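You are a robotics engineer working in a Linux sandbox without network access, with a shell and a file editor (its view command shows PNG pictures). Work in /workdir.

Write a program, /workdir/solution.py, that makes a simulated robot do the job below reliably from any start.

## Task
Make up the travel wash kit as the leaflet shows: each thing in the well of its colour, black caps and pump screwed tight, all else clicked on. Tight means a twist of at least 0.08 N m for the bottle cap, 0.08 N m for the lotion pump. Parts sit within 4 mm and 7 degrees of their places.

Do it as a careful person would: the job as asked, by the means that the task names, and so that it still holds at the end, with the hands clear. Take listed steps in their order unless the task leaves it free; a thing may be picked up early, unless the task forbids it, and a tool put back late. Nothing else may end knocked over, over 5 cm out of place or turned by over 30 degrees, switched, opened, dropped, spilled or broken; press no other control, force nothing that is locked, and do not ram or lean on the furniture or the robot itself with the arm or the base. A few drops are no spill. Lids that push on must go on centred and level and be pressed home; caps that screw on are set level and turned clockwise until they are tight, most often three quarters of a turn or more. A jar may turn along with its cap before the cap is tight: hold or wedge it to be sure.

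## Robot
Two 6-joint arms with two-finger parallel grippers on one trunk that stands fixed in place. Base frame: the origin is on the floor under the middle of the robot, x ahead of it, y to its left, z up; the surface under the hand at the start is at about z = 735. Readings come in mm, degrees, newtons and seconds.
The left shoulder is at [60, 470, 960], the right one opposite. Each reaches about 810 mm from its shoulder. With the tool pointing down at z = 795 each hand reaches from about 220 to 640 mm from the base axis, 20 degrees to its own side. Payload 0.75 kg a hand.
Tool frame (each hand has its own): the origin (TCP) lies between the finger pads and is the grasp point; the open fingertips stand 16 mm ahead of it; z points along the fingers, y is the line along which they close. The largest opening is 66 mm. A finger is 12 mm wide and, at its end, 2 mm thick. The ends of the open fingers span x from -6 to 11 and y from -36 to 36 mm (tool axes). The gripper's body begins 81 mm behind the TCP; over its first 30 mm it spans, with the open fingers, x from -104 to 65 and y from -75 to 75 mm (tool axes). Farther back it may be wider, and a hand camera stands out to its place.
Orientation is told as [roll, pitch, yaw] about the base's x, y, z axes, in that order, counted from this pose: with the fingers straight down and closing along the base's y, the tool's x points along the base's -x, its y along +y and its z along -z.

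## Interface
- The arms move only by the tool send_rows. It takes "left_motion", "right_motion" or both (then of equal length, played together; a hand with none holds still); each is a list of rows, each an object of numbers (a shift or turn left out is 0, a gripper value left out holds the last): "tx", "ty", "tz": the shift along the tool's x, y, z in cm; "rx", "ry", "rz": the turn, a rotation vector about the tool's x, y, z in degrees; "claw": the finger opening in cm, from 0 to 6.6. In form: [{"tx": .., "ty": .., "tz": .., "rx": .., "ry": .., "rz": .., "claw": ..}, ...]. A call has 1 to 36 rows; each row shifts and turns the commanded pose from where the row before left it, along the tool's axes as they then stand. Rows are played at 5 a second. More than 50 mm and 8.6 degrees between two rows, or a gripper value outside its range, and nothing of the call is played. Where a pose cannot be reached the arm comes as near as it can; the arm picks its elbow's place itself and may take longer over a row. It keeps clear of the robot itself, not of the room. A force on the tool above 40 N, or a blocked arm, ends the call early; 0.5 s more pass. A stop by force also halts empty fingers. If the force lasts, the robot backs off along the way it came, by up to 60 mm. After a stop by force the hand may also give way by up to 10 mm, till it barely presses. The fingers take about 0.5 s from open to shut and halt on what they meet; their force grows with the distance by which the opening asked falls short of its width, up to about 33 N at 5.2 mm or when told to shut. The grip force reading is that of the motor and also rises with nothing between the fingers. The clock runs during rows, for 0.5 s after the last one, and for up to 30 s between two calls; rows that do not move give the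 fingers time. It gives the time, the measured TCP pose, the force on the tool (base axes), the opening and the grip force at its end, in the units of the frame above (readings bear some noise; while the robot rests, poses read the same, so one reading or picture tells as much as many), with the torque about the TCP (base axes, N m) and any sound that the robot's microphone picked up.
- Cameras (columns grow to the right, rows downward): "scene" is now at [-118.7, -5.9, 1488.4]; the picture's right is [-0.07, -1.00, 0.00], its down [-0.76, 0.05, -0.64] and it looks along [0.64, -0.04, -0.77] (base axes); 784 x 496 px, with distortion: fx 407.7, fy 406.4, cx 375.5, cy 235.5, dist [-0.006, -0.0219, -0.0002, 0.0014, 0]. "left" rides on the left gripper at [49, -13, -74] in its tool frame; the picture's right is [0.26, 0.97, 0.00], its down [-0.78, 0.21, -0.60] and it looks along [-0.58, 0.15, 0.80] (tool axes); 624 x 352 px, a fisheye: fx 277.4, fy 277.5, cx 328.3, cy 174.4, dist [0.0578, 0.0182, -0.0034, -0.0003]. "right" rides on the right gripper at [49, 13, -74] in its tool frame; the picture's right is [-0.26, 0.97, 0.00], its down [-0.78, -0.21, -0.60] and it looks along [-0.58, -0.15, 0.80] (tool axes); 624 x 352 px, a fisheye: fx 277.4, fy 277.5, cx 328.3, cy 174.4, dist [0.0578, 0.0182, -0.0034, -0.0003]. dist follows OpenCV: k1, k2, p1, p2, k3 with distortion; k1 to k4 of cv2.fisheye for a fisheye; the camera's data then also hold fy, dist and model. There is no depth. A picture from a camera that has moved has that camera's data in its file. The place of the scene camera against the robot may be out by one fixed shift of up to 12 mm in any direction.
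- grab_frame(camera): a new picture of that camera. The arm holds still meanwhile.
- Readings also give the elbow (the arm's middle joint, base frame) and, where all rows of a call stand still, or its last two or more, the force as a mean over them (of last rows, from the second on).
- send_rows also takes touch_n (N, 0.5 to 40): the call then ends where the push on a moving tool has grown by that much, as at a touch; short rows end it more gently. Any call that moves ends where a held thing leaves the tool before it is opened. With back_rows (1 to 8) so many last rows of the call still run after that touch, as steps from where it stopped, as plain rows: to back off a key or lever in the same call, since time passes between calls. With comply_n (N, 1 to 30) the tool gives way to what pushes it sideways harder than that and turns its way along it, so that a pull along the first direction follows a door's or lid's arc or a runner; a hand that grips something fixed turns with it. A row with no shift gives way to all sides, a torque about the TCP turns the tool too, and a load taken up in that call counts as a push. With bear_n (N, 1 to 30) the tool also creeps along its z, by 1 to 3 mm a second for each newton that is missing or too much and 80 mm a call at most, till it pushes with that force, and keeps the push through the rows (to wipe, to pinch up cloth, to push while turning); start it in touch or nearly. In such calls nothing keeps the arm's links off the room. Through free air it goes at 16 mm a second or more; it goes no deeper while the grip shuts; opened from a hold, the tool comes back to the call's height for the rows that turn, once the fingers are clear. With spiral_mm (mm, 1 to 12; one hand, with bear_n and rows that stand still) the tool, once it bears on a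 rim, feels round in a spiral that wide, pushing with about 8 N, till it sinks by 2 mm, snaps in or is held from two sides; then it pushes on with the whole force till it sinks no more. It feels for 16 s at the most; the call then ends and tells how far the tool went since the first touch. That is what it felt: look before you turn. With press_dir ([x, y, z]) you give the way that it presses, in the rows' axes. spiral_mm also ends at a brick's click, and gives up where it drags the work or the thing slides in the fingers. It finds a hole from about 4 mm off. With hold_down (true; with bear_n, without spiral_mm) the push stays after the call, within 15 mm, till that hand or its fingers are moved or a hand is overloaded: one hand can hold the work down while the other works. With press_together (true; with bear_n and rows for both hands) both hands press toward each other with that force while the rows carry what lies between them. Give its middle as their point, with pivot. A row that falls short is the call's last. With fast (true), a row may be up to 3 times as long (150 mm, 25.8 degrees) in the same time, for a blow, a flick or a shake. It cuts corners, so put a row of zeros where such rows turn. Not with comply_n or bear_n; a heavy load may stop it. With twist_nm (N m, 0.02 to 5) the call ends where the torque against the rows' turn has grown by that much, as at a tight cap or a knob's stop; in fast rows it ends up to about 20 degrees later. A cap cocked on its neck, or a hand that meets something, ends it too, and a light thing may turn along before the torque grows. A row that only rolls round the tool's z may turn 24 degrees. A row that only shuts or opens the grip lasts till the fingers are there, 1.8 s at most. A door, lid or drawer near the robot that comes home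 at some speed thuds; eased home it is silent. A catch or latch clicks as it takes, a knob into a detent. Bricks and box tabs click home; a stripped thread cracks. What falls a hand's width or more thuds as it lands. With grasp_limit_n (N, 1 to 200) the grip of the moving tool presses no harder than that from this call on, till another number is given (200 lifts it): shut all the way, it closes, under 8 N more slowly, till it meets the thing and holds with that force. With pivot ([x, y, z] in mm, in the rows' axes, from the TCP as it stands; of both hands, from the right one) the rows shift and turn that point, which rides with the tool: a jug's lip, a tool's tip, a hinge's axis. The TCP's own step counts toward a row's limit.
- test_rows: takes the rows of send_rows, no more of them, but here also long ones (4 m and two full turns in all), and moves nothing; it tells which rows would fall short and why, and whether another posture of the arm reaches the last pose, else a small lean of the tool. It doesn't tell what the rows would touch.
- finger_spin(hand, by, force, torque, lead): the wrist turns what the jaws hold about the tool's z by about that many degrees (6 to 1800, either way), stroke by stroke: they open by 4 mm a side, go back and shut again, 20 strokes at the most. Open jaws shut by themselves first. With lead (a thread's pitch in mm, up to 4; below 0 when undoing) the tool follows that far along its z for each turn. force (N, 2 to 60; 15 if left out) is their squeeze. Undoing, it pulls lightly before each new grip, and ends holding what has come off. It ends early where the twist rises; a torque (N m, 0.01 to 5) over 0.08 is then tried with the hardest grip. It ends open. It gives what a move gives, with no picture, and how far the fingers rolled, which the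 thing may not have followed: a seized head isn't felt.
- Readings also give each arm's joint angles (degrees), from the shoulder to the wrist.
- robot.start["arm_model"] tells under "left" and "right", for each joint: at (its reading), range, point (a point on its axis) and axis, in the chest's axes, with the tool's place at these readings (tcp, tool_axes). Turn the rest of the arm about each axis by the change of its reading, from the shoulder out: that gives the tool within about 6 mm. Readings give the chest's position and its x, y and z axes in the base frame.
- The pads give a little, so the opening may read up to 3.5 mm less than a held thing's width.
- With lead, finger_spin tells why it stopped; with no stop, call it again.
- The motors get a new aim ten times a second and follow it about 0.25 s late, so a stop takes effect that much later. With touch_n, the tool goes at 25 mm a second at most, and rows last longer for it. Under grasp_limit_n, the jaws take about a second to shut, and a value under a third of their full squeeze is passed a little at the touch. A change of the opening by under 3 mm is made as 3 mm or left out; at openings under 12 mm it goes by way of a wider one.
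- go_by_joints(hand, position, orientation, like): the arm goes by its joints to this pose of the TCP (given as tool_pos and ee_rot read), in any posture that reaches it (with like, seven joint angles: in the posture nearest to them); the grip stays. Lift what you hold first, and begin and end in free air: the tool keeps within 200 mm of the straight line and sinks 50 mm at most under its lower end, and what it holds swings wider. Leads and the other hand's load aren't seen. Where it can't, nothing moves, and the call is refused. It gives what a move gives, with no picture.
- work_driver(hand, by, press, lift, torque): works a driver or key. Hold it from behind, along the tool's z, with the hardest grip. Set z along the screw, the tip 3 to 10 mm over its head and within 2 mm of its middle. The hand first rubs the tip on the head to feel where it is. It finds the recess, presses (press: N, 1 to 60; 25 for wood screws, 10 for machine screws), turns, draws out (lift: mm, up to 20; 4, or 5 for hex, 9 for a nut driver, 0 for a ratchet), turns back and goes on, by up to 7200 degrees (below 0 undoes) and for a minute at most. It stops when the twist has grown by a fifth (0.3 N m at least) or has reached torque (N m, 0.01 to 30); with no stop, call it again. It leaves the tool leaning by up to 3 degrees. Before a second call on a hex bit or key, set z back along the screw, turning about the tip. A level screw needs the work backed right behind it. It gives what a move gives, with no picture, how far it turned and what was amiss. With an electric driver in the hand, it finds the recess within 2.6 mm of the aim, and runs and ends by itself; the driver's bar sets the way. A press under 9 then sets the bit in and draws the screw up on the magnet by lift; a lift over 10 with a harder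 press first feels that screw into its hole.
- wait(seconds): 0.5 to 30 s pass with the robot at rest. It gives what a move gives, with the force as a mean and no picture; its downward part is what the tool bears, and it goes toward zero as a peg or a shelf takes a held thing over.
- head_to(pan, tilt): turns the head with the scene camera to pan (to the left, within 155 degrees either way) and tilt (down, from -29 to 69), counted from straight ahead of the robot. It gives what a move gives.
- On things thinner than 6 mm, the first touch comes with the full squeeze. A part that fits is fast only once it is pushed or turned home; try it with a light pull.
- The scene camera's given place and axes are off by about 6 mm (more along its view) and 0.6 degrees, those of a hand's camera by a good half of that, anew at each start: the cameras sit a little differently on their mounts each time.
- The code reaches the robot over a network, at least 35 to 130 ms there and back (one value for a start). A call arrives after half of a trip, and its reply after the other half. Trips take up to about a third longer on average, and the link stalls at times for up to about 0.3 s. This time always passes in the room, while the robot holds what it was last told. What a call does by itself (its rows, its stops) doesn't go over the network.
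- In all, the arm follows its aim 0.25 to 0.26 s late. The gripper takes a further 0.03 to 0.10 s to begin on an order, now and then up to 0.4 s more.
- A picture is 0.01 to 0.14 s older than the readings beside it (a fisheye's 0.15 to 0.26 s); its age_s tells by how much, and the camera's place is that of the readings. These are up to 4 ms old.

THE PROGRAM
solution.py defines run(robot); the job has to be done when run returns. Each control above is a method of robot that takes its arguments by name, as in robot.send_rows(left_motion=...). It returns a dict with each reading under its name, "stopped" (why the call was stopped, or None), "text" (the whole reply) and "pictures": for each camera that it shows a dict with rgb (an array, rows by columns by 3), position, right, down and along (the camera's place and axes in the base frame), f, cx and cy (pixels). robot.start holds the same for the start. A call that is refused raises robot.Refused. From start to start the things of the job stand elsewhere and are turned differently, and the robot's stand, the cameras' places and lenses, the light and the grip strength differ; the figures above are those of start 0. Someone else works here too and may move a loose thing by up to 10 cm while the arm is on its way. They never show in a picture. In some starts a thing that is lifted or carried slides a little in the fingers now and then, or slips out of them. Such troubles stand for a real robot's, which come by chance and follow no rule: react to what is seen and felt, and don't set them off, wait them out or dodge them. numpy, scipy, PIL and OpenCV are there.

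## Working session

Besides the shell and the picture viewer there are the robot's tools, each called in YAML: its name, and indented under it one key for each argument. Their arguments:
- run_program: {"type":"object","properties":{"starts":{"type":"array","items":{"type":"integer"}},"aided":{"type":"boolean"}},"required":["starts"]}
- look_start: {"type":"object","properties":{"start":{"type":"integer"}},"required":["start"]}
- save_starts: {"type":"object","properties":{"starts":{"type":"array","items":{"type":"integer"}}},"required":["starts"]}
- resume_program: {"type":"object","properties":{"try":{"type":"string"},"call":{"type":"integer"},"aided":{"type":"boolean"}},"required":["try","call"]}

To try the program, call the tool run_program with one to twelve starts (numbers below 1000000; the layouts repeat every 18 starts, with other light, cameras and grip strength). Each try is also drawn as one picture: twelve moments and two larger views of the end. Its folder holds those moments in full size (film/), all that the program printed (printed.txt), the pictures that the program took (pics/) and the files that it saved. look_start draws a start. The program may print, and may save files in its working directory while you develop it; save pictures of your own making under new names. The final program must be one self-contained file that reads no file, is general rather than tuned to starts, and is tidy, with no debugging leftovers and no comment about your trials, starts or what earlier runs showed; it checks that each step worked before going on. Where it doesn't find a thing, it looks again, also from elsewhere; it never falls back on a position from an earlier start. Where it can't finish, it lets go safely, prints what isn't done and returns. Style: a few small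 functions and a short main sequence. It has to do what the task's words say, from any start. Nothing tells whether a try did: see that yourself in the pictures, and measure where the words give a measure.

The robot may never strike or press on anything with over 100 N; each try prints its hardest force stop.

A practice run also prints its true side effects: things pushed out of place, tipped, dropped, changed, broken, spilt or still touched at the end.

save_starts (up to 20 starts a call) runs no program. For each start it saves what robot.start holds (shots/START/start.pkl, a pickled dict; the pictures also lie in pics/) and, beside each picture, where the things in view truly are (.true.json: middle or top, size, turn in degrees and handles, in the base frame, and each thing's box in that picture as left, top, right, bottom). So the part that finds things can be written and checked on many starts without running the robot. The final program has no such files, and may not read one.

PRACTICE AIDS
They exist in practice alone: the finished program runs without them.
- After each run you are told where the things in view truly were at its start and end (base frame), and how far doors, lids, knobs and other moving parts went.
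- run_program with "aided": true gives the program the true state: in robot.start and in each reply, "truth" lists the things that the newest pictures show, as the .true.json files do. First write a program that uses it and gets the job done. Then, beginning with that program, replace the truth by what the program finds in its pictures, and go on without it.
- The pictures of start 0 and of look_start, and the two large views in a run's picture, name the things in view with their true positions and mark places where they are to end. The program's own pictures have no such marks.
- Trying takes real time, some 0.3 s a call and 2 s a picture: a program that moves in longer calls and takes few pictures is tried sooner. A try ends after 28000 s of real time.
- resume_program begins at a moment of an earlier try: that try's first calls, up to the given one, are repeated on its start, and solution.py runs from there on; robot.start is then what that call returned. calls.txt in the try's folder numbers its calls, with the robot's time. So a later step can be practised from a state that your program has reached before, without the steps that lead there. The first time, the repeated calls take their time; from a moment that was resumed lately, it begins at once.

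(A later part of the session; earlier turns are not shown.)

```bash
cd /workdir && cat src/g_arm.py src/h_room.py src/j_plan.py
```

```text
# ---------------------------------------------------------------- one arm
# The motors' readings are off by a few degrees and the joints trail their aims by their friction.
# An Arm learns the first and allows for the second, so that its users deal in true poses only.

ERROR_SPREAD = np.array([2, 1, 1, 4, 3, 4, 0.2, 0.5, 4, 4, 4, 0.4, 0.4, 0.4])  # joints, base's tilt, camera's mount
FRICTION = np.array([0.155, 0.465, 0.36, 0.11, 0.185, 0.155])  # degrees by which a joint trails
SAG = np.array([0, 0.156, 0.105, 0.4, 0.14, 0])  # degrees for each N m of weight_torques
SLACK = np.array([0, 0.3, 0.3, 0, 0, 0])  # the share of its friction that a joint leans on at rest
GIVE = np.array([0.3, 0.57, 0.3, 0.5, 0.5, 1.0])  # degrees for each N m
HOME = np.array([0, -8, 108, 0, 80, 0.0])
OUT_OF_REACH = "out of reach"


def rows_between(A, B):
    step = inverse(A) @ B
    n = int(max(gap(A, B) / 48, np.linalg.norm(to_rotvec(step[:3, :3])) / 8.3)) + 1
    poses = [between(A, B, k / n) for k in range(n + 1)]
    steps = [inverse(a) @ b for a, b in zip(poses, poses[1:])]
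    return [dict(zip(("tx", "ty", "tz", "rx", "ry", "rz"), map(float, np.r_[s[:3, 3] / 10, to_rotvec(s[:3, :3])])))
            for s in steps]


class Arm:
    def __init__(self, robot, side):
        self.robot, self.side = robot, side
        self.errors = np.zeros(len(ERROR_SPREAD))
        self.way = np.ones(6)  # the direction in which each joint moved last
        self.signs = np.array([-1, 1, 1, -1, 1, -1]) if side == "left" else np.ones(6)
        self.drift, self.swerve = np.zeros(3), np.zeros(3)  # by how much it misses its aim in free air, and more when sinking
        self.push, self.grey = np.zeros(3), np.ones(3)
        self.heard_snap = False
        self.take(robot.start)
        self.aim = self.read_pose
        self.nominal_mount = inverse(self.read_pose) @ picture_pose(robot.start["pictures"][side])

    def take(self, reply):
        position, rpy, angles = (reply[f"{self.side}_{key}"] for key in ("tool_pos", "ee_rot", "joint angles"))
        self.read_pose = pose(position, Rotation.from_euler("xyz", rpy, degrees=True).as_matrix() @ DOWN)
        angles = np.delete(angles, 2) * self.signs
        exact = backward(self.side, self.read_pose, angles)
        self.read = exact if abs(exact - angles).max() < 1 else angles
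        self.width, self.reply = reply[f"{self.side}_grip_width"], reply
        self.heard_snap |= any(word in reply.get("text", "") for word in ("snap", "click"))

    def base(self, errors):
        return pose(SHOULDER[self.side], from_rotvec(np.r_[errors[6:8], 0])) @ pose(-SHOULDER[self.side])

    def mount(self, errors):
        return pose(errors[8:11]) @ nudged(self.nominal_mount, np.r_[0, 0, 0, errors[11:]])

    def camera(self, read, errors):
        return self.base(errors) @ forward(self.side, read + errors[:6]) @ self.mount(errors)

    @property
    def tool(self):
        return self.base(self.errors) @ forward(self.side, self.read + self.errors[:6])

    @property
    def q(self):
        return backward(self.side, self.tool, self.read)

    def look(self):
        view = View(self.robot.grab_frame(camera=self.side)["pictures"][self.side], self.grey)
        view.T, view.tool, view.read = self.camera(self.read, self.errors), self.tool, self.read
        hide_fingers(view, view.tool, self.width)
        return view

    def lag(self, q, way):
        """How far each joint comes to rest from its aim."""
        weight = weight_torques(self.side, q)
        return SAG * weight - way * (FRICTION + [0, 0.078 * weight[1], 0, 0, 0, 0])

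    def aim_for(self, q):
        """The pose to command so that the joints come to rest at q and the fingertips push with self.push."""
        torques = joint_torques(self.side, q, self.push, apply(forward(self.side, q), FINGERTIP))
        aim = forward(self.side, q - self.errors[:6] - self.lag(q, self.way) + GIVE * torques)
        return shifted(inverse(self.base(self.errors)) @ aim, -self.drift - self.swerve)

    def rows_to(self, q):
        rows = rows_between(self.aim, self.aim_for(q))
        self.aim = self.aim_for(q)
        return rows

    def anchor(self, q=None):
        """Commands the aim outright, or that for q; rows only ever change it, and stops lose track of it."""
        aim, like = (self.aim, self.read) if q is None else (self.aim_for(q), q - self.errors[:6])
        rpy = Rotation.from_matrix(aim[:3, :3] @ DOWN).as_euler("xyz", degrees=True)
        with contextlib.suppress(self.robot.Refused):
            self.take(self.robot.go_by_joints(hand=self.side, position=aim[:3, 3].tolist(), orientation=rpy.tolist(),
                                              like=np.insert(like * self.signs, 2, 0).tolist()))
            self.aim = aim

    def send(self, rows, **options):
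        """Plays the rows; returns why they were stopped, or None."""
        for k in range(0, len(rows), 36):
            self.take(self.robot.send_rows(**{f"{self.side}_motion": rows[k:k + 36]}, **options))
            if self.reply["stopped"] or OUT_OF_REACH in self.reply["text"]:
                self.aim = forward(self.side, self.read - 0.67 * self.lag(self.read, 0))
                return self.reply["stopped"] or OUT_OF_REACH
        return None

    def follow(self, path, width=None, rest=1, **options):
        """Goes through the joint angles of path, one for each row, taking up a joint's slack where it turns back."""
        rows, last = [], self.q
        for q in path:
            way = np.where(abs(q - last) > 0.02, np.sign(q - last), self.way)
            turns_back, self.way = (way != self.way)[1:3].any(), way
            rows += (self.rows_to(last) if turns_back else []) + self.rows_to(q)
            last = q
        if width is not None:
            rows[0]["claw"] = float(np.clip(width, 0, 66)) / 10
        return self.send(rows + [{}] * rest, **options)

    def line(self, target, step):
        """Joint angles along the straight line to a tool pose, in steps that grow and shrink smoothly."""
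        start, path = self.tool, [self.q]
        angle = np.linalg.norm(to_rotvec(start[:3, :3].T @ target[:3, :3]))
        for share in eased(max(gap(start, target) / step, angle / 5)):
            path.append(backward(self.side, between(start, target, share), path[-1]))
            if not within_reach(path[-1]):
                raise Trouble(OUT_OF_REACH)
        return path[1:]

    def move(self, target, step=12.0, **options):
        return self.follow(self.line(target, step), **options)

    def advance(self, target, along, step=4.0, rest=1):
        """Goes on to target with each joint's slack kept where a motion in the direction along puts it."""
        q = backward(self.side, target, self.q)
        if not within_reach(q):
            raise Trouble(OUT_OF_REACH)
        rate = q - backward(self.side, shifted(target, -unit(along)), q)
        self.way = np.where(abs(rate) > 0.002, np.sign(rate), self.way)
        self.way[(q - self.q) * self.way < -0.6] *= -1
        aim = self.aim_for(q)
        aims = [self.aim] + [between(self.aim, aim, share) for share in eased(gap(self.aim, aim) / step)]
        self.aim = aim
        return self.send(sum(map(rows_between, aims, aims[1:]), []) + [{}] * rest)

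    def glide(self, target, along, step=5.0):
        """Advances through free air, and learns from what it misses the target by."""
        if self.advance(target, along, step) or gap(self.tool, target) > 11:
            raise Trouble("the hand met something")
        self.drift = np.clip(self.drift + 0.6 * (self.tool - target)[:3, 3], -6, 6)
        print("      glide miss", self.tool[:3, 3] - target[:3, 3], "drift", self.drift, self.way)  #DBG

    def sink(self, tool_at, along, force, lowest=-6.0):
        """Goes down through the poses tool_at(height) until it pushes with this force, or something snaps in."""
        push = 0.0
        while push < force and self.height(tool_at) > lowest and not self.heard_snap:
            self.push, target = -push * Z, tool_at(self.height(tool_at) - 2.5)
            stopped = self.advance(target, along)
            show(self, f"   down {push:.1f}", tool_at(0))  #DBG
            if stopped:
                break
            miss = (self.tool - target)[:3, 3]
            self.swerve[:2] = np.clip(self.swerve + 0.8 * (miss - np.clip(miss, -0.3, 0.3)), -3 - push / 2, 3 + push / 2)[:2]
            push = max(push + min(miss[2], 3) * min(0.25 + 0.1 * push, 0.7), 0)

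    def height(self, tool_at):
        return self.tool[2, 3] - tool_at(0)[2, 3]

    def ease(self):
        """Stops pushing, and stays where it is."""
        if self.push.any() or (self.way != SLACK).any():
            self.way, (self.push, self.drift, self.swerve) = SLACK, np.zeros((3, 3))
            self.follow([self.q], rest=0)

    def slant(self, tool):
        """Upward and a little sideways, so that waist and elbow too have their slack taken up on the way down."""
        wrist = unit(backed(tool, HAND)[:3, 3] - SHOULDER[self.side])
        return Z + 0.12 * np.cross(Z, wrist) + 0.1 * np.sign(wrist[2]) * wrist * [1, 1, 0]


class Trouble(Exception):
    """A step did not work."""


def eased(steps):
    n = int(1.3 * steps) + 1
    s = np.arange(1, n + 1) / n
    return 0.4 * s + 0.3 * (1 - np.cos(np.pi * s))
# ---------------------------------------------------------------- room for the hand

def lattice(xs, ys, zs, step):
    lines = [np.linspace(a, b, int(abs(b - a) / step) + 2) for a, b in (xs, ys, zs)]
    return np.array([p for p in itertools.product(*lines) if any(v in (ends[0], ends[-1]) for v, ends in zip(p, lines))])


FINGER_SKIN = np.unique(np.vstack(
    [lattice(np.array([-2, 10]) + s * np.array([-17, 10]), (5 * s, 2 + 22 * s), (17 - 52 * s,) * 2, 9) for s in np.linspace(0, 1, 8)]
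    + [lattice((-25, 25), (5, 34), (-44, -75), 13)]), axis=0)
BODY = [((-30, 30), (-78, 78), (-111, -77)), ((30, 69), (-34, 34), (-111, -64)), ((-108, -35), (-34, 34), (-150, -77)),
        ((-44, 44), (-50, 50), (-235, -125))]
BODY_SKIN = np.vstack([lattice(*block, step) for block, step in zip(BODY, (12, 11, 14, 16))])
PARKED = {"left": np.array([25, -30, 125, 0, 85, 0.0]), "right": np.array([-10, -30, 125, 0, 85, 0.0])}
FURNITURE = [Thing("table", box(2000, 2000, 0, TABLE_Z), T=pose()), Thing("trunk", box(165, 900, 700, 840), T=pose())]
USUAL_LOOKS = (range(-30, 31, 15), range(-15, 31, 15), (-55, -25, 0, 25, 55))  # the hand's yaws, leans and rolls
ALL_LOOKS = (range(-60, 61, 20), range(-15, 61, 15), range(-150, 151, 25))
UNSEEN = Thing("what may be on the table", box(2000, 2000, 0, TABLE_Z + 95), T=pose())


def clusters(points, depth):
    if not depth:
        return points[None]
    points, half = points[np.argsort(points[:, np.ptp(points, axis=0).argmax()])], (len(points) + 1) // 2
    return np.vstack([clusters(points[:half], depth - 1), clusters(points[-half:], depth - 1)])


@functools.cache
def hand_skin(width):
    """Clusters of points on the fingertips, and on the rest of the hand."""
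    points = np.vstack([finger_points(FINGER_SKIN, width, 1), finger_points(FINGER_SKIN, width, -1), BODY_SKIN])
    return clusters(points[points[:, 2] > 0], 1), clusters(points[points[:, 2] <= 0], 6)


def hand_room(tools, width, obstacles, limit=25.0):
    """How near the hand comes to the obstacles at each of its poses; the fingertips may come closer from above."""
    tips, rest = hand_skin(round(width))
    return np.minimum(clearances(shifted(tools, 6 * Z), tips, obstacles, limit), clearances(tools, rest, obstacles, limit))


def hand_at(tool, width):
    """A hand, as obstacles for the other one."""
    blocks = [Thing("hand", box((x[1] - x[0]) / 2, y[1], *z), T=tool @ pose(np.mean(x) * X)) for x, y, z in BODY]
    finger = Solid((-77, 25, 1, 17, 17), (-35, 22, 1, 15, 15), (17, 6, 1, 1, 1))
    return blocks + [Thing("finger", finger, T=spun(tool @ pose(2.5 * X), angle) @ pose(width / 2 * Y)) for angle in (0, 180)]


def joint_path(side, corners):
    """Joint angles for each row along straight lines between the corners."""
    fine = np.vstack([np.linspace(a, b, 12, endpoint=False) for a, b in zip(corners, corners[1:])] + [corners[-1]])
    poses = [forward(side, q) for q in fine]
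    rows = [max(gap(A, B) / 38, np.linalg.norm(to_rotvec(A[:3, :3].T @ B[:3, :3])) / 6.2, abs(a - b).max() / 7) + 1e-6
            for A, B, a, b in zip(poses, poses[1:], fine, fine[1:])]
    along = np.r_[0, np.cumsum(rows)]
    return np.column_stack([np.interp(eased(along[-1]) * along[-1], along, column) for column in fine.T])


def travel(arm, goal, obstacles, load=np.array([FINGERTIP]), width=None):
    """Goes to the joint angles goal, drawing up and back as far as needed; load is what it holds, in the tool's frame."""
    def room(path):
        tools = np.array([forward(arm.side, q) for q in path])
        return np.minimum(hand_room(tools, max(arm.width, width or 0), obstacles, 26.0), clearances(tools, load[None], obstacles, 26.0))

    def way_out(q, rise, share):
        higher = backward(arm.side, shifted(forward(arm.side, q), rise * Z), q)
        higher = higher if within_reach(higher) else q
        return [q, higher, higher + share * (HOME - higher) * [0, 1, 1, 1, 1, 0]]

    if not within_reach(goal):
        raise Trouble(OUT_OF_REACH)
    needed, options = room([arm.q, goal]).min() - 1, []
    for rise, share in ((0, 0), (0, 0.15), (0, 0.3), (50, 0.15), (50, 0.5), (100, 0.2), (100, 0.6), (160, 0.3), (160, 1), (0, 1)):
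        path = joint_path(arm.side, way_out(arm.q, rise, share) + way_out(goal, rise, share)[::-1])
        bulge = np.minimum(np.arange(len(path)), np.arange(len(path))[::-1])
        options.append(((room(path) - np.minimum(needed + 4 * bulge, 25)).min(), path))
        if options[-1][0] > 0:
            break
    spare, path = max(options, key=lambda option: option[0])
    print("   travel", arm.side, "share", f"{rise}/{share}", "spare", round(spare, 1), "needed", round(needed, 1), "rows", len(path))  #DBG
    arm.drift = np.zeros(3)
    stopped = spare < -15 or arm.follow(path, width, rest=0)
    if stopped == OUT_OF_REACH:  # rows can't always take the wrist through its straight posture
        path = path[min(abs(path - arm.q)[:, [0, 1, 2, 4]].max(1).argmin() + 3, len(path) - 1):]
        arm.anchor(path[0])
        stopped = abs(path[0] - arm.q).max() > 8 or arm.follow(path, rest=0)
    if stopped:
        raise Trouble("no free way for the hand")
    arm.anchor()


def is_parked(arm):
    return abs(arm.q - PARKED[arm.side]).max() < 12


def park(arm, obstacles):
    if not is_parked(arm):
        travel(arm, PARKED[arm.side], obstacles, width=66)


def viewpoints(arm, point, distance, obstacles, looks, room=24.0):
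    """Postures from which the hand's camera looks down at the point, each with its line of sight."""
    R = np.array([hand_axes(heading(point - SHOULDER[arm.side]) + yaw, lean) @ turn(Z, roll)
                  for yaw, lean, roll in itertools.product(*looks)])
    sights = R @ unit(arm.nominal_mount[:3, 2] + 0.15 * Z)
    tools = np.array(list(map(pose, point - distance * sights - R @ arm.nominal_mount[:3, 3], R)))
    q = backward(arm.side, tools)
    good = within_reach(q) & (q[:, 4] > 20) & (sights[:, 2] < -0.4)
    good[good] = hand_room(tools[good], 66, obstacles, room + 1) > room
    return list(zip(q[good], sights[good]))
# ---------------------------------------------------------------- choosing grips

@dataclass(eq=False)
class Grip:
    arm: Arm
    hand: np.ndarray  # the tool's pose in the thing's frame
    width: float
    opening: float
    on_flats: bool
    cost: float


def hand_poses(height, faces, leans):
    """Poses of the tool with the fingers on the z axis and the lower corner of their tips at this height."""
    return [pose((height + 4.9 * abs(R[2, 0]) - 5.3 * R[2, 2]) * Z - R @ FINGERTIP, R)
            for R in itertools.starmap(hand_axes, itertools.product(faces, leans))]


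def all_grips(arms, thing, spare=False):
    """The usual grips on the thing, and with spare the less good ones too."""
    leans, grips = range(-138, 139, 6) if thing.lies else range(0, 73, 6), []
    for arm, k, play in itertools.product(arms, range(len(thing.holds) if spare else 1), (15, 8)[:1 + spare]):
        width, height = thing.holds[k]
        faces = range(0, 360, 12) if thing.shape is HEAD else range(0, 180, 10 if k else 90) if thing.square else (0,)
        grips += [Grip(arm, hand, width, width + play, thing.square and not k, 3 * (k > 0) + 1.5 * (play < 15))
                  for hand in hand_poses(height, faces, leans)]
    return grips


def all_pushes(arms, thing):
    """The ways to set the fingertips on the thing from above."""
    width, height = thing.pushed or (0, thing.shape.high)
    hands = hand_poses(height, range(0, 360 // len(thing.alike), 12), range(0, 73, 6))
    return [Grip(arm, hand, width, max(width + 6, 30), False, 0) for arm in arms for hand in hands]


def posture_cost(q):
    """How awkward the arm is at these joint angles; inf if it can't work there."""
    _, shoulder, elbow, roll, bend, spin = np.moveaxis(q, -1, 0)
    strains = np.maximum([(shoulder - 56) / 4, (58 - elbow) / 14, (26 - abs(bend)) / 8, abs(roll) / 90, abs(spin) / 140], 0)
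    return np.where(within_reach(q) & (abs(bend) > 11) & (shoulder < 64), (strains ** 2).sum(0), np.inf)


def tool_costs(arm, tools, rise, width, obstacles):
    """What it costs to come to each of the tool poses along the fingers and to leave it upward; inf where that can't be."""
    series = np.stack([tools, shifted(tools, rise * Z), backed(tools, 25), backed(tools, 55)])
    cost = posture_cost(backward(arm.side, series, backward(arm.side, tools))).max(0)
    cost += (np.degrees(np.arccos(np.clip(-tools[..., 2, 2], -1, 1))) / 45) ** 2
    room = np.where(cost < 14, 25.0, -9)
    for poses in series:
        room[room > -1] = np.minimum(room[room > -1], hand_room(poses[room > -1], width, obstacles))
    return np.where(room > -1, cost + 14 * np.exp(-room / 5), np.inf)


def grip_costs(thing, grips, T, rise, obstacles):
    """For each grip that works at the thing's pose T: its cost, and the best of the poses that are alike to T."""
    alike, found = np.array([spun(T, angle) for angle in thing.alike]), {}
    for (arm, opening), some in itertools.groupby(grips, lambda grip: (grip.arm, grip.opening)):
        some = list(some)
        costs = tool_costs(arm, alike @ np.array([grip.hand for grip in some])[:, None], rise, opening, obstacles)
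        found |= {grip: (cost.min(), alike[cost.argmin()]) for grip, cost in zip(some, costs) if cost.min() < np.inf}
    return found


def cheapest(takes, puts):
    """The grip that suits both ends best: cost, grip, the thing's pose to take it by, its pose when put."""
    options = [(takes[g][0] + puts[g][0] + g.cost, g, takes[g][1], puts[g][1]) for g in takes if g in puts]
    return min(options, key=lambda option: option[0], default=(np.inf, None, None, None))


def free_spots(bench, obstacles, n=7):
    """Places on the bare table, some way apart, with the most room round them."""
    bare = (sample(bench.scene.likeness["bare"], bench.scene.pixels(TABLE + TABLE_Z * Z)) > 0.5) & bench.ours & (TABLE[..., 1] > -340)
    room = np.min([CELL * cv2.distanceTransform(np.pad(bare, 1).astype(np.uint8), cv2.DIST_L2, 5)[1:-1, 1:-1] + 10,
                   *(thing.distance(TABLE + (TABLE_Z + 8) * Z) for thing in obstacles if thing not in FURNITURE)], axis=0)
    merit, spots = (np.minimum(room, 70) - 0.05 * np.linalg.norm(TABLE - [370, 0, 0], axis=2)) * (room > 38), []
    while len(spots) < n and merit.max() > 0:
        spots.append(TABLE[np.unravel_index(merit.argmax(), merit.shape)])
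        merit[np.linalg.norm(TABLE - spots[-1], axis=2) < 80] = 0
    return spots


def carries(bench, thing, spare):
    """The best first carry, first straight to the seat and then by way of each stop on the table."""
    obstacles, grips, rise = bench.obstacles(thing), all_grips(bench.arms, thing, spare), bench.entry(thing) + 30
    takes, puts = grip_costs(thing, grips, thing.T, 50, obstacles), grip_costs(thing, grips, bench.seat(thing), rise, obstacles)
    yield *cheapest(takes, puts), True
    if thing.shape is HEAD:  # it may face another way
        for yaw in range(30, 360, 30):
            cost, *carry = cheapest(takes, grip_costs(thing, list(takes), spun(bench.seat(thing), yaw), rise, obstacles))
            yield cost + 12, *carry, True
    if takes and puts and (thing.lies or thing.shape is not HEAD):
        best = {g for costs in (takes, puts) for g in sorted(costs, key=lambda g: costs[g][0] + g.cost)[:60]}
        upright = [spun(pose(TABLE_Z * Z), yaw) for yaw in range(0, 180 if thing.square else 1, 20)]
        ways = resting_poses(thing, 90)[::2] if thing.tilts[0] or tilt(thing.T) > 135 else upright
        for spot, way in itertools.product(free_spots(bench, obstacles), ways):
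            rests = grip_costs(thing, [g for g in grips if g in best], shifted(way, spot), 50, obstacles)
            first, second = cheapest(takes, rests), cheapest(rests, puts)
            yield first[0] + second[0] + 2, *first[1:], False


def plan_carry(bench, thing):
    """The next carry toward the thing's seat: the grip, where the thing goes, and whether that is the seat."""
    best = (np.inf,)
    for spare in (False, True):
        for option in carries(bench, thing, spare):
            best = min(best, option, key=lambda o: o[0])
            if option[-1] and best[0] < 7 + 2 * thing.lies:
                break
        if best[0] < 11:
            break
    if best[0] == np.inf:
        raise Trouble("no grip reaches both it and its place")
    print("  plan", thing.name, round(best[0], 1), best[1].arm.side, round(180 - tilt(best[1].hand)), "w", best[1].width, best[1].opening, round(heading(best[2][:3, 0])), round(heading(best[3][:3, 0])), best[3][:3, 3], best[4])  #DBG
    _, grip, thing.T, goal, final = best
    return grip, goal, final


def plan_push(bench, thing):
    """The best way to set the fingertips on the thing where it is."""
    costs = grip_costs(thing, all_pushes(bench.arms, thing), thing.T, 0, bench.obstacles(thing))
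    if not costs:
        raise Trouble("no hand has room to push it")
    _, grip, thing.T, _ = cheapest(costs, costs)
    return grip


def corner_holds(bench, arm):
    """For some leans, the best pose of the tool in which this arm bears on its corner of the caddy, with its cost."""
    corner = bench.caddy.T @ pose([-101 if arm.side == "left" else 101, -53, 0])
    for lean in range(15, 61, 15):
        tools = corner @ np.array(hand_poses(0, range(0, 360, 10), [lean]))
        costs = tool_costs(arm, tools, 20, 0, bench.obstacles())
        if costs.min() < np.inf:
            yield costs.min(), tools[costs.argmin()]


def stroke_options(arm, thing, obstacles):
    """The ways in which the arm can turn the thing: merit, grip, the spin at which a stroke begins and how far it goes."""
    spins = np.arange(-180, 300, 6)
    for grip in all_grips([arm], thing):
        tools = np.array([spun(pose(thing.T[:3, 3]), spin) for spin in spins]) @ grip.hand
        costs = tool_costs(arm, tools, 0, grip.opening, obstacles)
        costs[1:][abs(np.diff(backward(arm.side, tools), axis=0)).max(1) > 20] = np.inf
        for steps in range(5, 17):
            windows = np.lib.stride_tricks.sliding_window_view(costs, steps + 1)
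            merit = steps / (8 + windows.mean(1) + windows.max(1))
            yield merit.max(), grip, spins[merit.argmax() + steps], 6 * steps


def plan_strokes(bench, thing):
    """Which arm holds the caddy and in which pose, and how the other one turns the thing."""
    options = [(merit / (1 + cost / 40), helper, tool, *strokes)
               for arm, helper in itertools.permutations(bench.arms) for cost, tool in corner_holds(bench, helper)
               for merit, *strokes in stroke_options(arm, thing, bench.obstacles(thing) + hand_at(tool, 0)) if merit]
    if not options:
        raise Trouble("no hand has room to turn it")
    best = max(options, key=lambda option: option[0])  #DBG
    print("  strokes", best[3].arm.side, round(180 - tilt(best[3].hand)), int(best[4]), best[5], "helper", round(180 - tilt(best[2])), round(best[0], 2))  #DBG
    return max(options, key=lambda option: option[0])[1:]
```

```bash
cd /workdir && cat src/k_bench.py src/f_things.py dev/x0.py dev/x11.py
```

```text
# ---------------------------------------------------------------- what is where

FOUND, CERTAIN = 0.47, 0.8  # the worth of a fit
SURVEY_SPOTS = [(600, 330), (350, 330), (330, 80), (330, -80), (350, -330), (600, -330)]


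def levelled(caddy):
    return pose([*caddy[:2, 3], TABLE_Z + CADDY_HEIGHT], turn(Z, heading(caddy[:3, 0])))


class Bench:
    def __init__(self, robot):
        self.robot = robot
        self.arms = [Arm(robot, side) for side in ("left", "right")]
        self.caddy, self.stand = Thing("caddy", box(*CADDY_HALF, -CADDY_HEIGHT, 0)), Thing("stand", STAND)
        self.things, self.strangers, self.fixtures = kit(), neighbours_things(), []
        self.scene = self.ours = self.theirs = self.hold = self.helper = None

    def obstacles(self, *but):
        hand = hand_at(self.helper.tool, self.helper.width) if self.helper else []
        return [t for t in [*FURNITURE, self.caddy, self.stand, *self.fixtures, *self.strangers, *self.things, *hand]
                if t.T is not None and t not in but]

    def blockers(self, *but):
        return self.obstacles(*FURNITURE, *but)

    @property
    def free_arms(self):
        return [arm for arm in self.arms if arm is not self.helper]

    @property
    def uppermost(self):
        return list({thing.lowest: thing for thing in self.things}.values())

    def clear_way(self, arm=None):
        """Parks the free arms, but for this one."""
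        for other in self.free_arms:
            if other is not arm:
                park(other, self.obstacles())

    def seat(self, thing):
        if not thing.base:
            return self.caddy.T @ pose([*WELLS[thing.colour][:2], thing.level])
        T = thing.base.T @ pose(thing.level * Z)
        return spun(T, heading((inverse(T) @ self.caddy.T)[:3, 0]))

    def entry(self, thing):
        """How far above its seat the thing meets what is there."""
        seat = self.seat(thing)[:3, 3]
        tops = [apply(t.T, t.shape.high * Z) for t in self.things if t.placed]
        return max([self.caddy.T[2, 3]] + [top[2] for top in tops if np.linalg.norm(top[:2] - seat[:2]) < 15]) - seat[2] - thing.shape.low

    def scene_picture(self, grey=(1, 1, 1)):
        self.clear_way()
        return View(self.robot.grab_frame(camera="scene")["pictures"]["scene"], grey)

    def look_at(self, point, distance, sights, extra=(), looks=USUAL_LOOKS):
        """A picture of the point from the hand that can look at it most nearly along one of the lines of sight."""
        obstacles = self.obstacles() + list(extra)
        options = [(min(np.linalg.norm(sight - unit(wanted)) for wanted in sights) + farther / 300 + 0.1 * is_parked(arm)
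                    + 0.05 * min(posture_cost(q), 20), arm, q) for arm in self.free_arms for farther in (0, 30, 70, 130)
                   for q, sight in viewpoints(arm, point, distance + farther, obstacles, looks)]
        if not options:
            raise Trouble("no hand has room to look at it")
        _, arm, q = min(options, key=lambda option: option[0])
        self.clear_way(arm)
        travel(arm, q, obstacles, width=66)
        arm.send([{}])
        return arm.look()

    def add_view(self, views, point, sights, looks=USUAL_LOOKS):
        """Adds a close look at a point over the caddy to the views."""
        views.append(self.look_at(point, 185, sights, looks=looks))
        self.see_caddy(views[-1], earlier=views[:-1], far=True)

    def find_caddy(self):
        """Turns the head until it has the caddy in sight; returns the picture and the caddy's pose in it."""
        for pan in (0, 20, -20):
            self.robot.head_to(pan=pan, tilt=48)
            view = self.scene_picture()
            guess = search_caddy(view, levelled(spun(pose(480 * X), -90)), 260, range(-20, 21, 4), (1,))
            seen, share, _ = fit_caddy(view, guess, (8, 8, 8, 0.6, 0.6, 3), (4, 3, 2, 2))
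            print("   scene caddy", seen[:3, 3], round(share, 2))  #DBG
            if share > 0.6:
                return view, seen
        raise Trouble("the caddy is not in sight")

    def set_up(self):
        """Finds the caddy and what is fixed round it, and brings the cameras and both arms into one frame."""
        self.scene, seen = self.find_caddy()
        self.scene.grey = caddy_grey(self.scene, seen)
        self.caddy.T = levelled(seen)
        self.scene.T = self.caddy.T @ inverse(seen) @ self.scene.T
        own, other = search_leaflets(self.scene, self.caddy.T)
        self.fixtures = [own, other, Thing("wall", box(100, 2000, 0, 2000), T=pose([own.T[0, 3] + 295, 0, 0]))]
        step = calibrate(self.arms, self.caddy.T, self.obstacles() + [UNSEEN]) @ inverse(self.caddy.T)
        for item in [self.scene, self.caddy, *self.fixtures]:
            item.T = step @ item.T
        on_table, aside = TABLE[..., 0] > own.T[0, 3] - 335, other.T[1, 3] - TABLE[..., 1]
        self.ours, self.theirs = on_table & (aside > 170), on_table & (aside < 350)
        self.search(self.things + self.strangers, self.hand_views([UNSEEN]))

    def hand_views(self, extra=()):
        return [self.look_at(np.array([x, y, TABLE_Z]), 300, [0.6 * X - Z], extra) for x, y in SURVEY_SPOTS]

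    def search(self, things, views):
        """Looks for the things in the scene and these views, those that are least easy to mistake first."""
        views = [self.scene, *views]
        things = sorted(things, key=lambda t: ([t.shape is late for late in (HEAD, NOZZLE, PUMP, TUBE)],
                                               t in self.strangers, t.colour in ("white", "black"), -t.shape.radius))
        for thing in 2 * things:
            if thing.T is None:
                known = self.blockers(self.fixtures[-1], *[self.stand] * (thing.shape is HEAD))
                thing.T = search(thing, views, known, self.theirs if thing in self.strangers else self.ours)
                print("   search", thing.name, *[f"{f[0]:.2f}@{f[1][0, 3]:.0f},{f[1][1, 3]:.0f}t{tilt(f[1]):.0f}" for f in search.found[:2]], "NONE" * (thing.T is None))  #DBG
                if thing.shape is HEAD and thing.T is not None and not thing.lies:
                    self.stand.T = thing.T @ inverse(HEAD_IN_STAND)

    def survey(self, closely=False):
        """Follows the caddy and finds the loose things that are no longer where they were, if need be with the hands' cameras."""
        view = self.scene_picture(self.scene.grey)
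        view.T, self.scene = self.scene.T, view
        if not self.see_caddy(view, (4, 3, 2, 2), far=True):
            raise Trouble("the caddy is not in sight")
        loose = [t for t in self.things if not t.placed]
        for thing in loose:
            if thing.T is not None and thing.shape is not HEAD and has_gone(thing, view, self.blockers(thing)):
                thing.T = None
            thing.strayed |= thing.T is None
        if not closely:
            self.search([t for t in loose if t.T is None], [])
        if missing := [t for t in loose if t.T is None]:
            self.search(missing, self.hand_views([UNSEEN]))

    def move_caddy(self, step, views=()):
        for item in [self.caddy, *views] + [t for t in self.things if t.placed]:
            item.T = step @ item.T

    def see_caddy(self, view, reaches=(10, 6, 4, 3, 2), earlier=(), far=False):
        """Brings the caddy, with all that is in it and earlier views of it, to where the picture shows it, if it does."""
        def guesses():
            yield from (spun(levelled(self.caddy.T), yaw) for yaw in (0, -4, 4))
            if far:
                yield search_caddy(view, levelled(self.caddy.T), 120, range(-30, 31, 3), (1,))

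        for guess in guesses():
            blockers = [replace(t, T=guess @ inverse(self.caddy.T) @ t.T) if t.placed else t for t in self.blockers(self.caddy)]
            T, share, count = fit_caddy(view, guess, (3, 3, 0.3, 0.1, 0.1, 1), reaches, blockers)
            print("      caddy", T[:3, 3] - self.caddy.T[:3, 3], to_rotvec((T @ inverse(self.caddy.T))[:3, :3]), round(share, 2), count)  #DBG
            if share > 0.7 and count > 30:
                self.move_caddy(T @ inverse(self.caddy.T), earlier)
                return True
        return False

    def see_caddy_by(self, thing, view, earlier=()):
        """Like see_caddy, where the picture shows only this thing in it."""
        T = thing.T
        seen = self.see(thing, [view], T, (3, 3, 1, 0, 0, 0), starts=[shifted(T, 4 * way) for way in CROSS[1:]])
        step, thing.T = thing.T @ inverse(T), T
        self.move_caddy(step, earlier)
        return seen

    def see(self, thing, views, prior, spread, frame=None, starts=(), at_least=FOUND):
        """Brings the thing to where the pictures show it and returns how well they do, or 0.

        spread is along and about the axes of frame.
        """
        fitted = best_fit((fit_thing(thing, views, prior, spread, (8, 6, 4, 3, 2), prior if frame is None else frame,
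                                     blockers=self.blockers(thing), start=start) for start in (thing.T, *starts)), CERTAIN)
        report(views[-1], thing, prior, fitted)  #DBG
        if worth(fitted) < at_least:
            return 0.0
        thing.T = fitted[0]
        return worth(fitted)

    def own_seat(self, thing):
        """The seat, turned as the thing is."""
        return spun(self.seat(thing), heading((inverse(self.seat(thing)) @ thing.T)[:3, 0]))

    def see_stack(self, thing, views):
        """Brings a thing that is in the caddy, and those under and on it, to where the pictures show them."""
        if thing.base:
            self.see_stack(thing.base, views)
        before, lean = thing.T, 0.7 if thing.square else 1.2
        spread = (0.3, 0.3, 0.2, 0.7, 0.7, 3 * (thing.shape is HEAD)) if thing.base else (0.6, 0.6, 0.2, lean, lean, thing.square)
        self.see(thing, views, self.own_seat(thing), spread)
        for other in self.things:
            if other.placed and other.rests_on(thing):
                other.T = thing.T @ inverse(before) @ other.T
# ---------------------------------------------------------------- the things of the kit
# A thing's frame lies at the bottom of its axis as it stands in the finished kit.

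@dataclass(eq=False)
class Thing:
    name: str
    shape: Solid
    colour: str = ""
    holds: tuple = ()       # where fingers can hold it, best first: its width there, the lowest height for their tips
    base: "Thing" = None    # what it goes on; None for a well
    level: float = 0.0      # its height on that when it is home
    fixing: str = "well"    # well, click or screw
    meets: float = 0.0      # how far above its seat the close fit begins
    rests: float = 0.0      # how far above its seat it comes to rest before it is pressed or turned
    play: float = 1.0       # how far off it may be and still go in
    pushed: tuple = None    # the opening and the height of the fingertips that push it home, if not shut and on its top
    tilts: tuple = (0, 90)  # the angles from upright at which it can rest on the table, the usual one first
    square: bool = False
    squeeze: float = 200.0  # the hardest grip that it bears
    sure_at: float = 0.85   # how well a picture has to match it
    T: np.ndarray = None
    strayed: bool = False   # whether it has moved by itself since it was last seen from close by
    placed: bool = False    # whether it is on its seat
    fast: bool = False      # whether it has gone in all the way
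    done: bool = False      # whether a picture has shown that

    @property
    def middle(self):
        return apply(self.T, self.shape.middle)

    @property
    def lies(self):
        return tilt(self.T) > 45

    @property
    def is_plain(self):
        """Whether its outline does not tell its ends apart, though only one is open."""
        return len(self.shape.rings) == 2

    @property
    def end_for_end(self):
        return self.T @ pose(self.shape.high * Z, turn(X, 180))

    @property
    def alike(self):
        """The turns about its axis that make no difference."""
        return (0,) if self.shape is HEAD else (0, 180) if self.square else range(0, 360, 9)

    @property
    def lowest(self):
        """The thing at the bottom of its stack."""
        return self.base.lowest if self.base else self

    def rests_on(self, other):
        return self.base is not None and (self.base is other or self.base.rests_on(other))

    def outline(self, eye):
        """Its edges as seen from eye, but for bristles that are near enough to show one by one."""
        edges = self.shape.outline(eye)
        return edges[edges[:, 0, 2] < 28] if self.shape is HEAD and np.linalg.norm(eye) < 135 else edges

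    def distance(self, points):
        return self.shape.distance(apply(inverse(self.T), points))


NOZZLE = Solid((0, 6), (1.3, 6.9), (7.5, 6.9), (7.5, 9.7), (12.8, 9.7), (12.8, 4.2), (17, 2.2), bore=(1, 12))
PUMP = Solid((-42.7, 1), (-41.7, 2.1), (0, 2.1), (0, 14.5), (1, 15.5), (16.3, 15.5), (16.3, 12.4), (20.5, 12.4),
             (20.5, 7), (36.5, 7))
TUBE = cylinder(11.3, 66.5)
POT = jar(19, 1.5, 25.3, 16.3, 31, 13.4)
NECK, PLATE, BRISTLES = (2.6, 2.6, 2.6, 0.7), (4.3, 1, 1.8, 1.7), (3.3, 1, 5.3, -1.8)
HEAD = Solid((-12, 3.2), (-11, 3.8), (0, 3.8), (0, 6), (0.6, 6.5), (6.2, 6.5), (14.8, 3.5), (14.8, *NECK), (35, *NECK),
             (35, *PLATE), (36.3, *PLATE), (36.3, *BRISTLES), (52.7, *BRISTLES), (52.7, *PLATE), (54, *PLATE))
LEAFLET = Solid((0, 213, 0.5, 98, 96), (259, 213, 0.5, 4, 151))
STAND, HEAD_IN_STAND = box(55, 23, 0, 53), pose([29, 0, 53])


def kit():
    """The things in the order of the leaflet's steps."""
    def in_well(name, shape, colour, depth, *holds, **more):
        return Thing(name, shape, colour, holds, level=-depth, meets=depth, square=WELLS[colour][1] > 0, **more)

    shampoo, conditioner, lotion = (
        in_well(f"{name} bottle", bottle(neck), colour, 26, (34, 44), (2 * neck, 67), pushed=(15, 78))
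        for name, colour, neck in (("shampoo", "green", 10), ("conditioner", "orange", 10), ("lotion", "purple", 12)))
    pots = [in_well(f"{name} cream pot", POT, colour, 13, (38, 16), (32.6, 26), pushed=(28, 31), squeeze=9)
            for name, colour in (("day", "yellow"), ("night", "blue"))]
    handle = in_well("toothbrush handle", jar(9.9, 0.6, 65.6, 8, 71, 4.1), "teal", 26, (20, 45), (20, 52))
    balm = in_well("lip balm", Solid((0, 8.3), (1.7, 10), (60, 10), (61.6, 8.5)), "pink", 26, (20, 45), (20, 52))
    nozzles = [Thing("bottle nozzle", NOZZLE, "white", [(19.4, 8.5)], b, 70.5, "click", 7.5, 7, pushed=(10.5, 12.8), tilts=(0, 66, 90, 150))
               for b in (shampoo, conditioner)]
    pump = Thing("lotion pump", PUMP, "pale", [(31, 3), (14, 23)], lotion, 66, "screw", 12, 7, tilts=(90, 113, 71))
    caps = [Thing("bottle cap", cylinder(13.9, 24.8), "black", [(28, 10), (28, 15)], b, 66, "screw", 16.5, 7) for b in (shampoo, conditioner)]
    cover = Thing("pump cover", cylinder(15.4, 23.9), "purple", [(31, 10), (31, 15)], pump, 16.3, "click", 4.3, 4.3)
    lids = [Thing("pot lid", cylinder(19.5, 11), "white", [(39, 3)], pot, 25, "click", 6, 1.7) for pot in pots]
    head = Thing("toothbrush head", HEAD, "pale", [(13, 1.5)], handle, 71, "click", 12, 5, pushed=(0, 15), sure_at=0.75)
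    tube = Thing("brush cover", TUBE, "teal", [(22, 30), (22, 50), (22, 12)], head, -5.7, "click", 61, 7, play=2.4, tilts=(90, 0))
    return [shampoo, conditioner, lotion, *nozzles, pump, *caps, cover, *pots, handle, balm, *lids, head, tube]


def neighbours_things():
    tube, disc = Solid((0, 18), (80, 18), bore=(13, 5)), cylinder(18, 8)
    return [Thing("neighbour's", shape, colour, sure_at=0.55) for shape, colour in 3 * [(tube, "beige")] + 3 * [(disc, "grey")]]
import pickle, time
np.set_printoptions(precision=2, suppress=True, linewidth=220)
LOG=[]
import builtins
_logf=open('log.txt','a',buffering=1)
def print(*a,**k): builtins.print(*a,**k,file=_logf)
def show(arm,tag,target=None):
    r=arm.reply; s=arm.side; T=arm.tool
    aimq=backward(s,arm.aim,arm.read)
    txt=[l for l in r['text'].split('\n') if any(w in l.lower() for w in ('sound','click','heard','felt','went','stop','thud','crack'))]
    print(tag,'t',r['time'],'p',T[:3,3],*(('err',T[:3,3]-target[:3,3],to_rotvec(T[:3,:3]@target[:3,:3].T)) if target is not None else ()),'F',np.array(r.get(s+'_mean force',r[s+'_contact_force'])),'M',np.array(r[s+'_moment']),'w',arm.width,r[s+'_grip_force'],r['stopped'] or '')
    LOG.append((tag,dict(side=s,read=arm.read.copy(),q=arm.q,aim=arm.aim.copy(),aimq=aimq,target=target,way=arm.way.copy(),r={k:v for k,v in r.items() if k not in('truth','pictures')})))
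def dump(): pickle.dump(SENT,open('sent.pkl','wb')); pickle.dump(LOG,open('log.pkl','wb')); pickle.dump((VIEWS,DRAWN),open('views.pkl','wb'))
NPIC=[0]
def draw(view,thing,T):
    E=placed(T,thing.outline(apply(inverse(T),view.eye))); im=cv2.resize(np.clip((view.rgb[...,::-1]/255)**.75*255,0,255).astype(np.uint8),None,fx=2,fy=2,interpolation=cv2.INTER_CUBIC)
    uv=view.pixels(E[:,0])*2+.5
    for u in uv: cv2.circle(im,(int(u[0]*16),int(u[1]*16)),10,(255,0,0),-1,cv2.LINE_AA,4)
    c=np.clip(uv.mean(0),[250,220],[998,484]).astype(int) if len(uv) else np.array([624,352])
    im=im[c[1]-220:c[1]+220,c[0]-250:c[0]+250][::-1,::-1].copy(); cv2.putText(im,f'{NPIC[0]} {thing.name}',(4,16),0,.55,(0,255,255),1)
    cv2.imwrite(f'o{NPIC[0]:03d}.jpg',im); DRAWN.append((len(VIEWS)-1,thing.name,T)); print('        ^o',NPIC[0]); NPIC[0]+=1
DRAWN=[]
class Counted:
    def __init__(s,robot,n=0): s.robot=robot; s.start=robot.start; s.Refused=robot.Refused; s.n=n; s.truth=None
    def __getattr__(s,k):
        f=getattr(s.robot,k)
        def g(**kw):
            s.n+=1; r=f(**kw); s.truth=r.get('truth',s.truth)
            if k!='grab_frame':
                for l in r['text'].split('\n'):
                    if not any(l.startswith(w) for w in ('left_','right_','time','chest','head pan','Truly','truly')) and l.strip() and 'joints allow' not in l and 'stops so far' not in l.lower(): print('      TEXT',s.n,l[:260])
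            return r
        return g
def report(view,thing,prior,fitted):
    T,share,count=fitted
    print("      see",thing.name,(T-prior)[:3,3],to_rotvec(T[:3,:3]@prior[:3,:3].T),round(share,2),count); draw(view,thing,T)
VIEWS=[]
_look=Arm.look
def look(self):
    v=_look(self); w=copy.copy(v); w.rgb=cv2.imencode('.jpg',np.clip(v.rgb+.5,0,255).astype(np.uint8),[1,97,cv2.IMWRITE_JPEG_SAMPLING_FACTOR,cv2.IMWRITE_JPEG_SAMPLING_FACTOR_444])[1]; w.clear=cv2.imencode('.png',v.clear.astype(np.uint8))[1]; w.n=NPIC[0]; w.__dict__.pop('likeness',0); w.side=self.side; VIEWS.append(w.__dict__); return v
Arm.look=look
def snap(a,tag=''):
    v=a.look(); im=cv2.resize(np.clip((v.rgb[...,::-1]/255)**.75*255,0,255).astype(np.uint8),None,fx=2,fy=2,interpolation=cv2.INTER_CUBIC)
    c=np.clip(v.pixels(apply(a.tool,FINGERTIP))*2,[250,220],[998,484]).astype(int)
    im=im[c[1]-220:c[1]+220,c[0]-250:c[0]+250][::-1,::-1].copy(); cv2.putText(im,f'{NPIC[0]} {tag}',(4,16),0,.55,(0,255,255),1)
    cv2.imwrite(f'o{NPIC[0]:03d}.jpg',im); print('      #o',NPIC[0],tag); NPIC[0]+=1; return v

SENT=[]
_send=Arm.send
def send(self,rows,**o):
    r=_send(self,rows,**o); SENT.append((self.side,'send',self.read.copy(),backward(self.side,self.aim,self.read),self.way.copy(),self.push.copy(),self.width,len(rows))); return r
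Arm.send=send
_anchor=Arm.anchor
def anchor(self,q=None):
    _anchor(self,q); SENT.append((self.side,'anchor',self.read.copy(),backward(self.side,self.aim,self.read),self.way.copy(),self.push.copy(),self.width,0))
Arm.anchor=anchor
def tr(b,*names,z=750):
    print('   TRUTH',*[f"{t['name'][:12]} {t['centre']} y{t['yaw']} t{t['tilt']};" for t in b.robot.truth if any(n in t['name'] for n in names) and t['centre'][2]>z]) if getattr(b.robot,'truth',None) else 0

_run=run; _assemble=assemble; _set_up=Bench.set_up; STATE=[]; BENCH=[]
def state(b,tag):
    STATE.append(dict(tag=tag,nviews=len(VIEWS),things=[(t.name,t.T,t.placed) for t in [b.caddy,b.stand]+b.fixtures+b.strangers+b.things],errors=[a.errors for a in b.arms],grey=[a.grey for a in b.arms],
        scene={k:(cv2.imencode('.png',v.astype(np.uint8))[1] if k in('rgb','clear') else v) for k,v in b.scene.__dict__.items() if k!='likeness'},truth=b.robot.truth))
def now(b): return max(a.reply['time'] for a in b.arms)
def assemble(b,th):
    print('=====',th.name,'t',now(b),'call',b.robot.n,'real',round(time.time()-T0)); state(b,th.name); ok=_assemble(b,th); return ok
def set_up(b):
    BENCH.append(b); _set_up(b); state(b,'set up')
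Bench.set_up=set_up
T0=time.time()
def guarded(f,robot):
    import traceback
    try: f(Counted(robot))
    except Exception: print(traceback.format_exc()); builtins.print('EXCEPTION')
    finally:
        if BENCH: print('END t',now(BENCH[0]),'real',round(time.time()-T0))
        dump(); pickle.dump(dict(states=STATE,start=robot.start),open('state.pkl','wb'))
def run(robot): guarded(_run,robot)
ATTEMPTS=4; RETRY_SHIFTS=RETRY_SHIFTS[:6]
def whole(robot):
    import traceback
    b=Bench(robot); b.set_up(); errors=0
    if 'prepare' in globals(): prepare(b)
    for k,t in enumerate(b.things+b.uppermost):
        if t.base and not t.base.done or k>16 and not t.done or now(b)>4200: continue
        try: assemble(b,t)
        except Trouble as e: print(e)
        except robot.Refused as e: print('REFUSED',e); recover(b)
        except Exception:
            print(traceback.format_exc()); errors+=1
            if errors>1: raise
            recover(b)
    b.clear_way(); state(b,'end'); builtins.print('undone',[t.name for t in b.things if not t.done])
def run(robot): guarded(whole,robot)
```

```bash
cd /workdir && cat dev/lg.sh; ls runs | tail -14; bash dev/lg.sh 030_start76 'shampoo bottle' 1 'glide miss|\^o' 70
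```

```text
#!/bin/bash
# lg.sh RUN 'section name' nth [drop regex] [maxlines]
awk -v pat="===== $2" -v n=${3:-1} 'index($0,"=====")==1{f=0} index($0,pat)==1{k++; if(k==n)f=1} f' /workdir/runs/$1/log.txt | grep -Ev "${4:-travel|glide}" | sed 's/F \[.*M \[.*\] w/w/; s/ t [0-9.]* p / /; s/drift \(\[[^]]*\]\).*/d \1/' | tr -s ' ' | awk '/\^o/{printf "%s",$0; next}{printf "\n%s",$0}' | cut -c1-170 | head -${5:-70}
029_start72
029_start73
030_start74
030_start75
030_start76
030_start77
030_start79
030_start81
030_start86
030_start87
030_start88
030_start89
030_start90
030_start91

===== shampoo bottle t 203.4 call 111 real 224
 travel right share 0/0 spare 1.0 needed 25.0 rows 12
 caddy [0. 0. 0.01] [ 0. 0. -0.] 0.92 432
 travel left share 0/0 spare 1.0 needed 23.6 rows 23
 see shampoo bottle [-1.3 -0.65 0.01] [-0.42 0.91 -6.56] 0.97 224
 plan shampoo bottle 2.1 left 24 w 34 49 179 -92 [540.35 66.34 741.01] True
 travel left share 0/0 spare 1.0 needed 23.4 rows 7
 see shampoo bottle [-0.32 -0.53 -0.74] [ 0.17 0.21 -0.66] 0.85 153
 see shampoo bottle [-0.42 -0.21 -0.47] [ 0.14 0.4 -0.95] 0.86 195
 see shampoo bottle [-0.21 -0.25 -0.8 ] [ 0.77 0.34 -0.62] 0.85 195
 gripped [533.93 221.12 797.97] err [1.35 0.09 1.98] [-0.41 -0.9 0.11] w 33.3 33.2 
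 see shampoo bottle [-0.42 -0.11 0.04] [-0.03 0.65 -0.17] 0.9 171
 travel left share 0/0.15 spare 1.0 needed 25.0 rows 29
 see shampoo bottle [ 1.32 0.07 -1.96] [ 0.16 -1.56 0.01] 0.49 102
 see shampoo bottle [ 2.64 0.18 -3.73] [ 0.35 -2.76 -0.11] 0.95 196
 SLID
 caddy [ 0.9 -0.52 -0.11] [-0.03 0.01 0.05] 1.0 65
 #o 7 blocked
 travel right share 0/0 spare 1.0 needed 24.8 rows 22
 caddy [-0.59 0.88 0.38] [-0. -0.03 -0.16] 1.0 312
 travel right share 0/1 spare 1.0 needed 24.9 rows 36
 caddy [-0.19 -0.24 -0.14] [-0.02 0.03 0.05] 0.99 393
 travel right share 0/0.15 spare 1.0 needed 25.0 rows 29
 see shampoo bottle [-0.17 0.38 1.67] [-0.13 0.49 0.26] 0.84 171
 travel right share 0/0 spare 1.0 needed 25.0 rows 20
 caddy [ 0.14 0.12 -0.27] [ 0.01 -0. -0.02] 1.0 369
 travel right share 160/1 spare 1.0 needed 25.0 rows 42
 TEXT 157 right hand out of reach, approached as far as the arm can: row 6 (row 6: the arm would meet the other arm; short by 10.0 mm and 1.0 degrees)
Traceback (most recent call last):
 File "solution.py", line 2113, in whole
 try: assemble(b,t)
 ~~~~~~~~^^^^^
 File "solution.py", line 2090, in assemble
 print('=====',th.name,'t',now(b),'call',b.robot.n,'real',round(time.time()-T0)); state(b,th.name); ok=_assemble(b,th); return ok
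 ~~~~~~~~~^^^^^^
 File "solution.py", line 1993, in assemble
 put_in(bench, thing)
 ~~~~~~^^^^^^^^^^^^^^
 File "solution.py", line 1935, in put_in
 lower(hold, goal)
 ~~~~~^^^^^^^^^^^^
 File "solution.py", line 1767, in lower
 gone_in = way.follow(across)
 File "solution.py", line 1746, in follow
 self.look(across)
 ~~~~~~~~~^^^^^^^^
 File "solution.py", line 1737, in look
 self.look_across()
 ~~~~~~~~~~~~~~~~^^
 File "solution.py", line 1730, in look_across
 bench.add_view(self.views, point, sights, ALL_LOOKS)
 ~~~~~~~~~~~~~~^^^^^^^^^^^^^^^^^^^^^^^^^^^^^^^^^^^^^^
 File "solution.py", line 1409, in add_view
 views.append(self.look_at(point, 185, sights, looks=looks))
 ~~~~~~~~~~~~^^^^^^^^^^^^^^^^^^^^^^^^^^^^^^^^^
 File "solution.py", line 1403, in look_at
 travel(arm, q, obstacles, width=66)
 ~~~~~~^^^^^^^^^^^^^^^^^^^^^^^^^^^^^
 File "solution.py", line 1082, in travel
 arm.anchor(path[0])
 ~~~~~~~~~~^^^^^^^^^
TypeError: anchor() takes 1 positional argument but 2 were given

 travel left share 0/1 spare -48.8 needed -15.5 rows 39
 recover: no free way for the hand
 down 0.0 [538.96 67.51 891.85] err [-0.44 1.06 -6.23] [0.09 0.01 0.15] w 33.3 32.9 
 down 0.0 [539.14 67.18 886.75] err [ -0.26 0.73 -11.33] [0.09 0.11 0.06] w 33.3 33.0 
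 down 0.0 [538.82 66.95 882.85] err [ -0.59 0.5 -15.23] [0.09 0.11 0.16] w 33.3 33.9 
 down 0.0 [538.99 66.41 875.94] err [ -0.41 -0.04 -22.14] [0.08 0.22 0.17] w 33.3 32.6 
```

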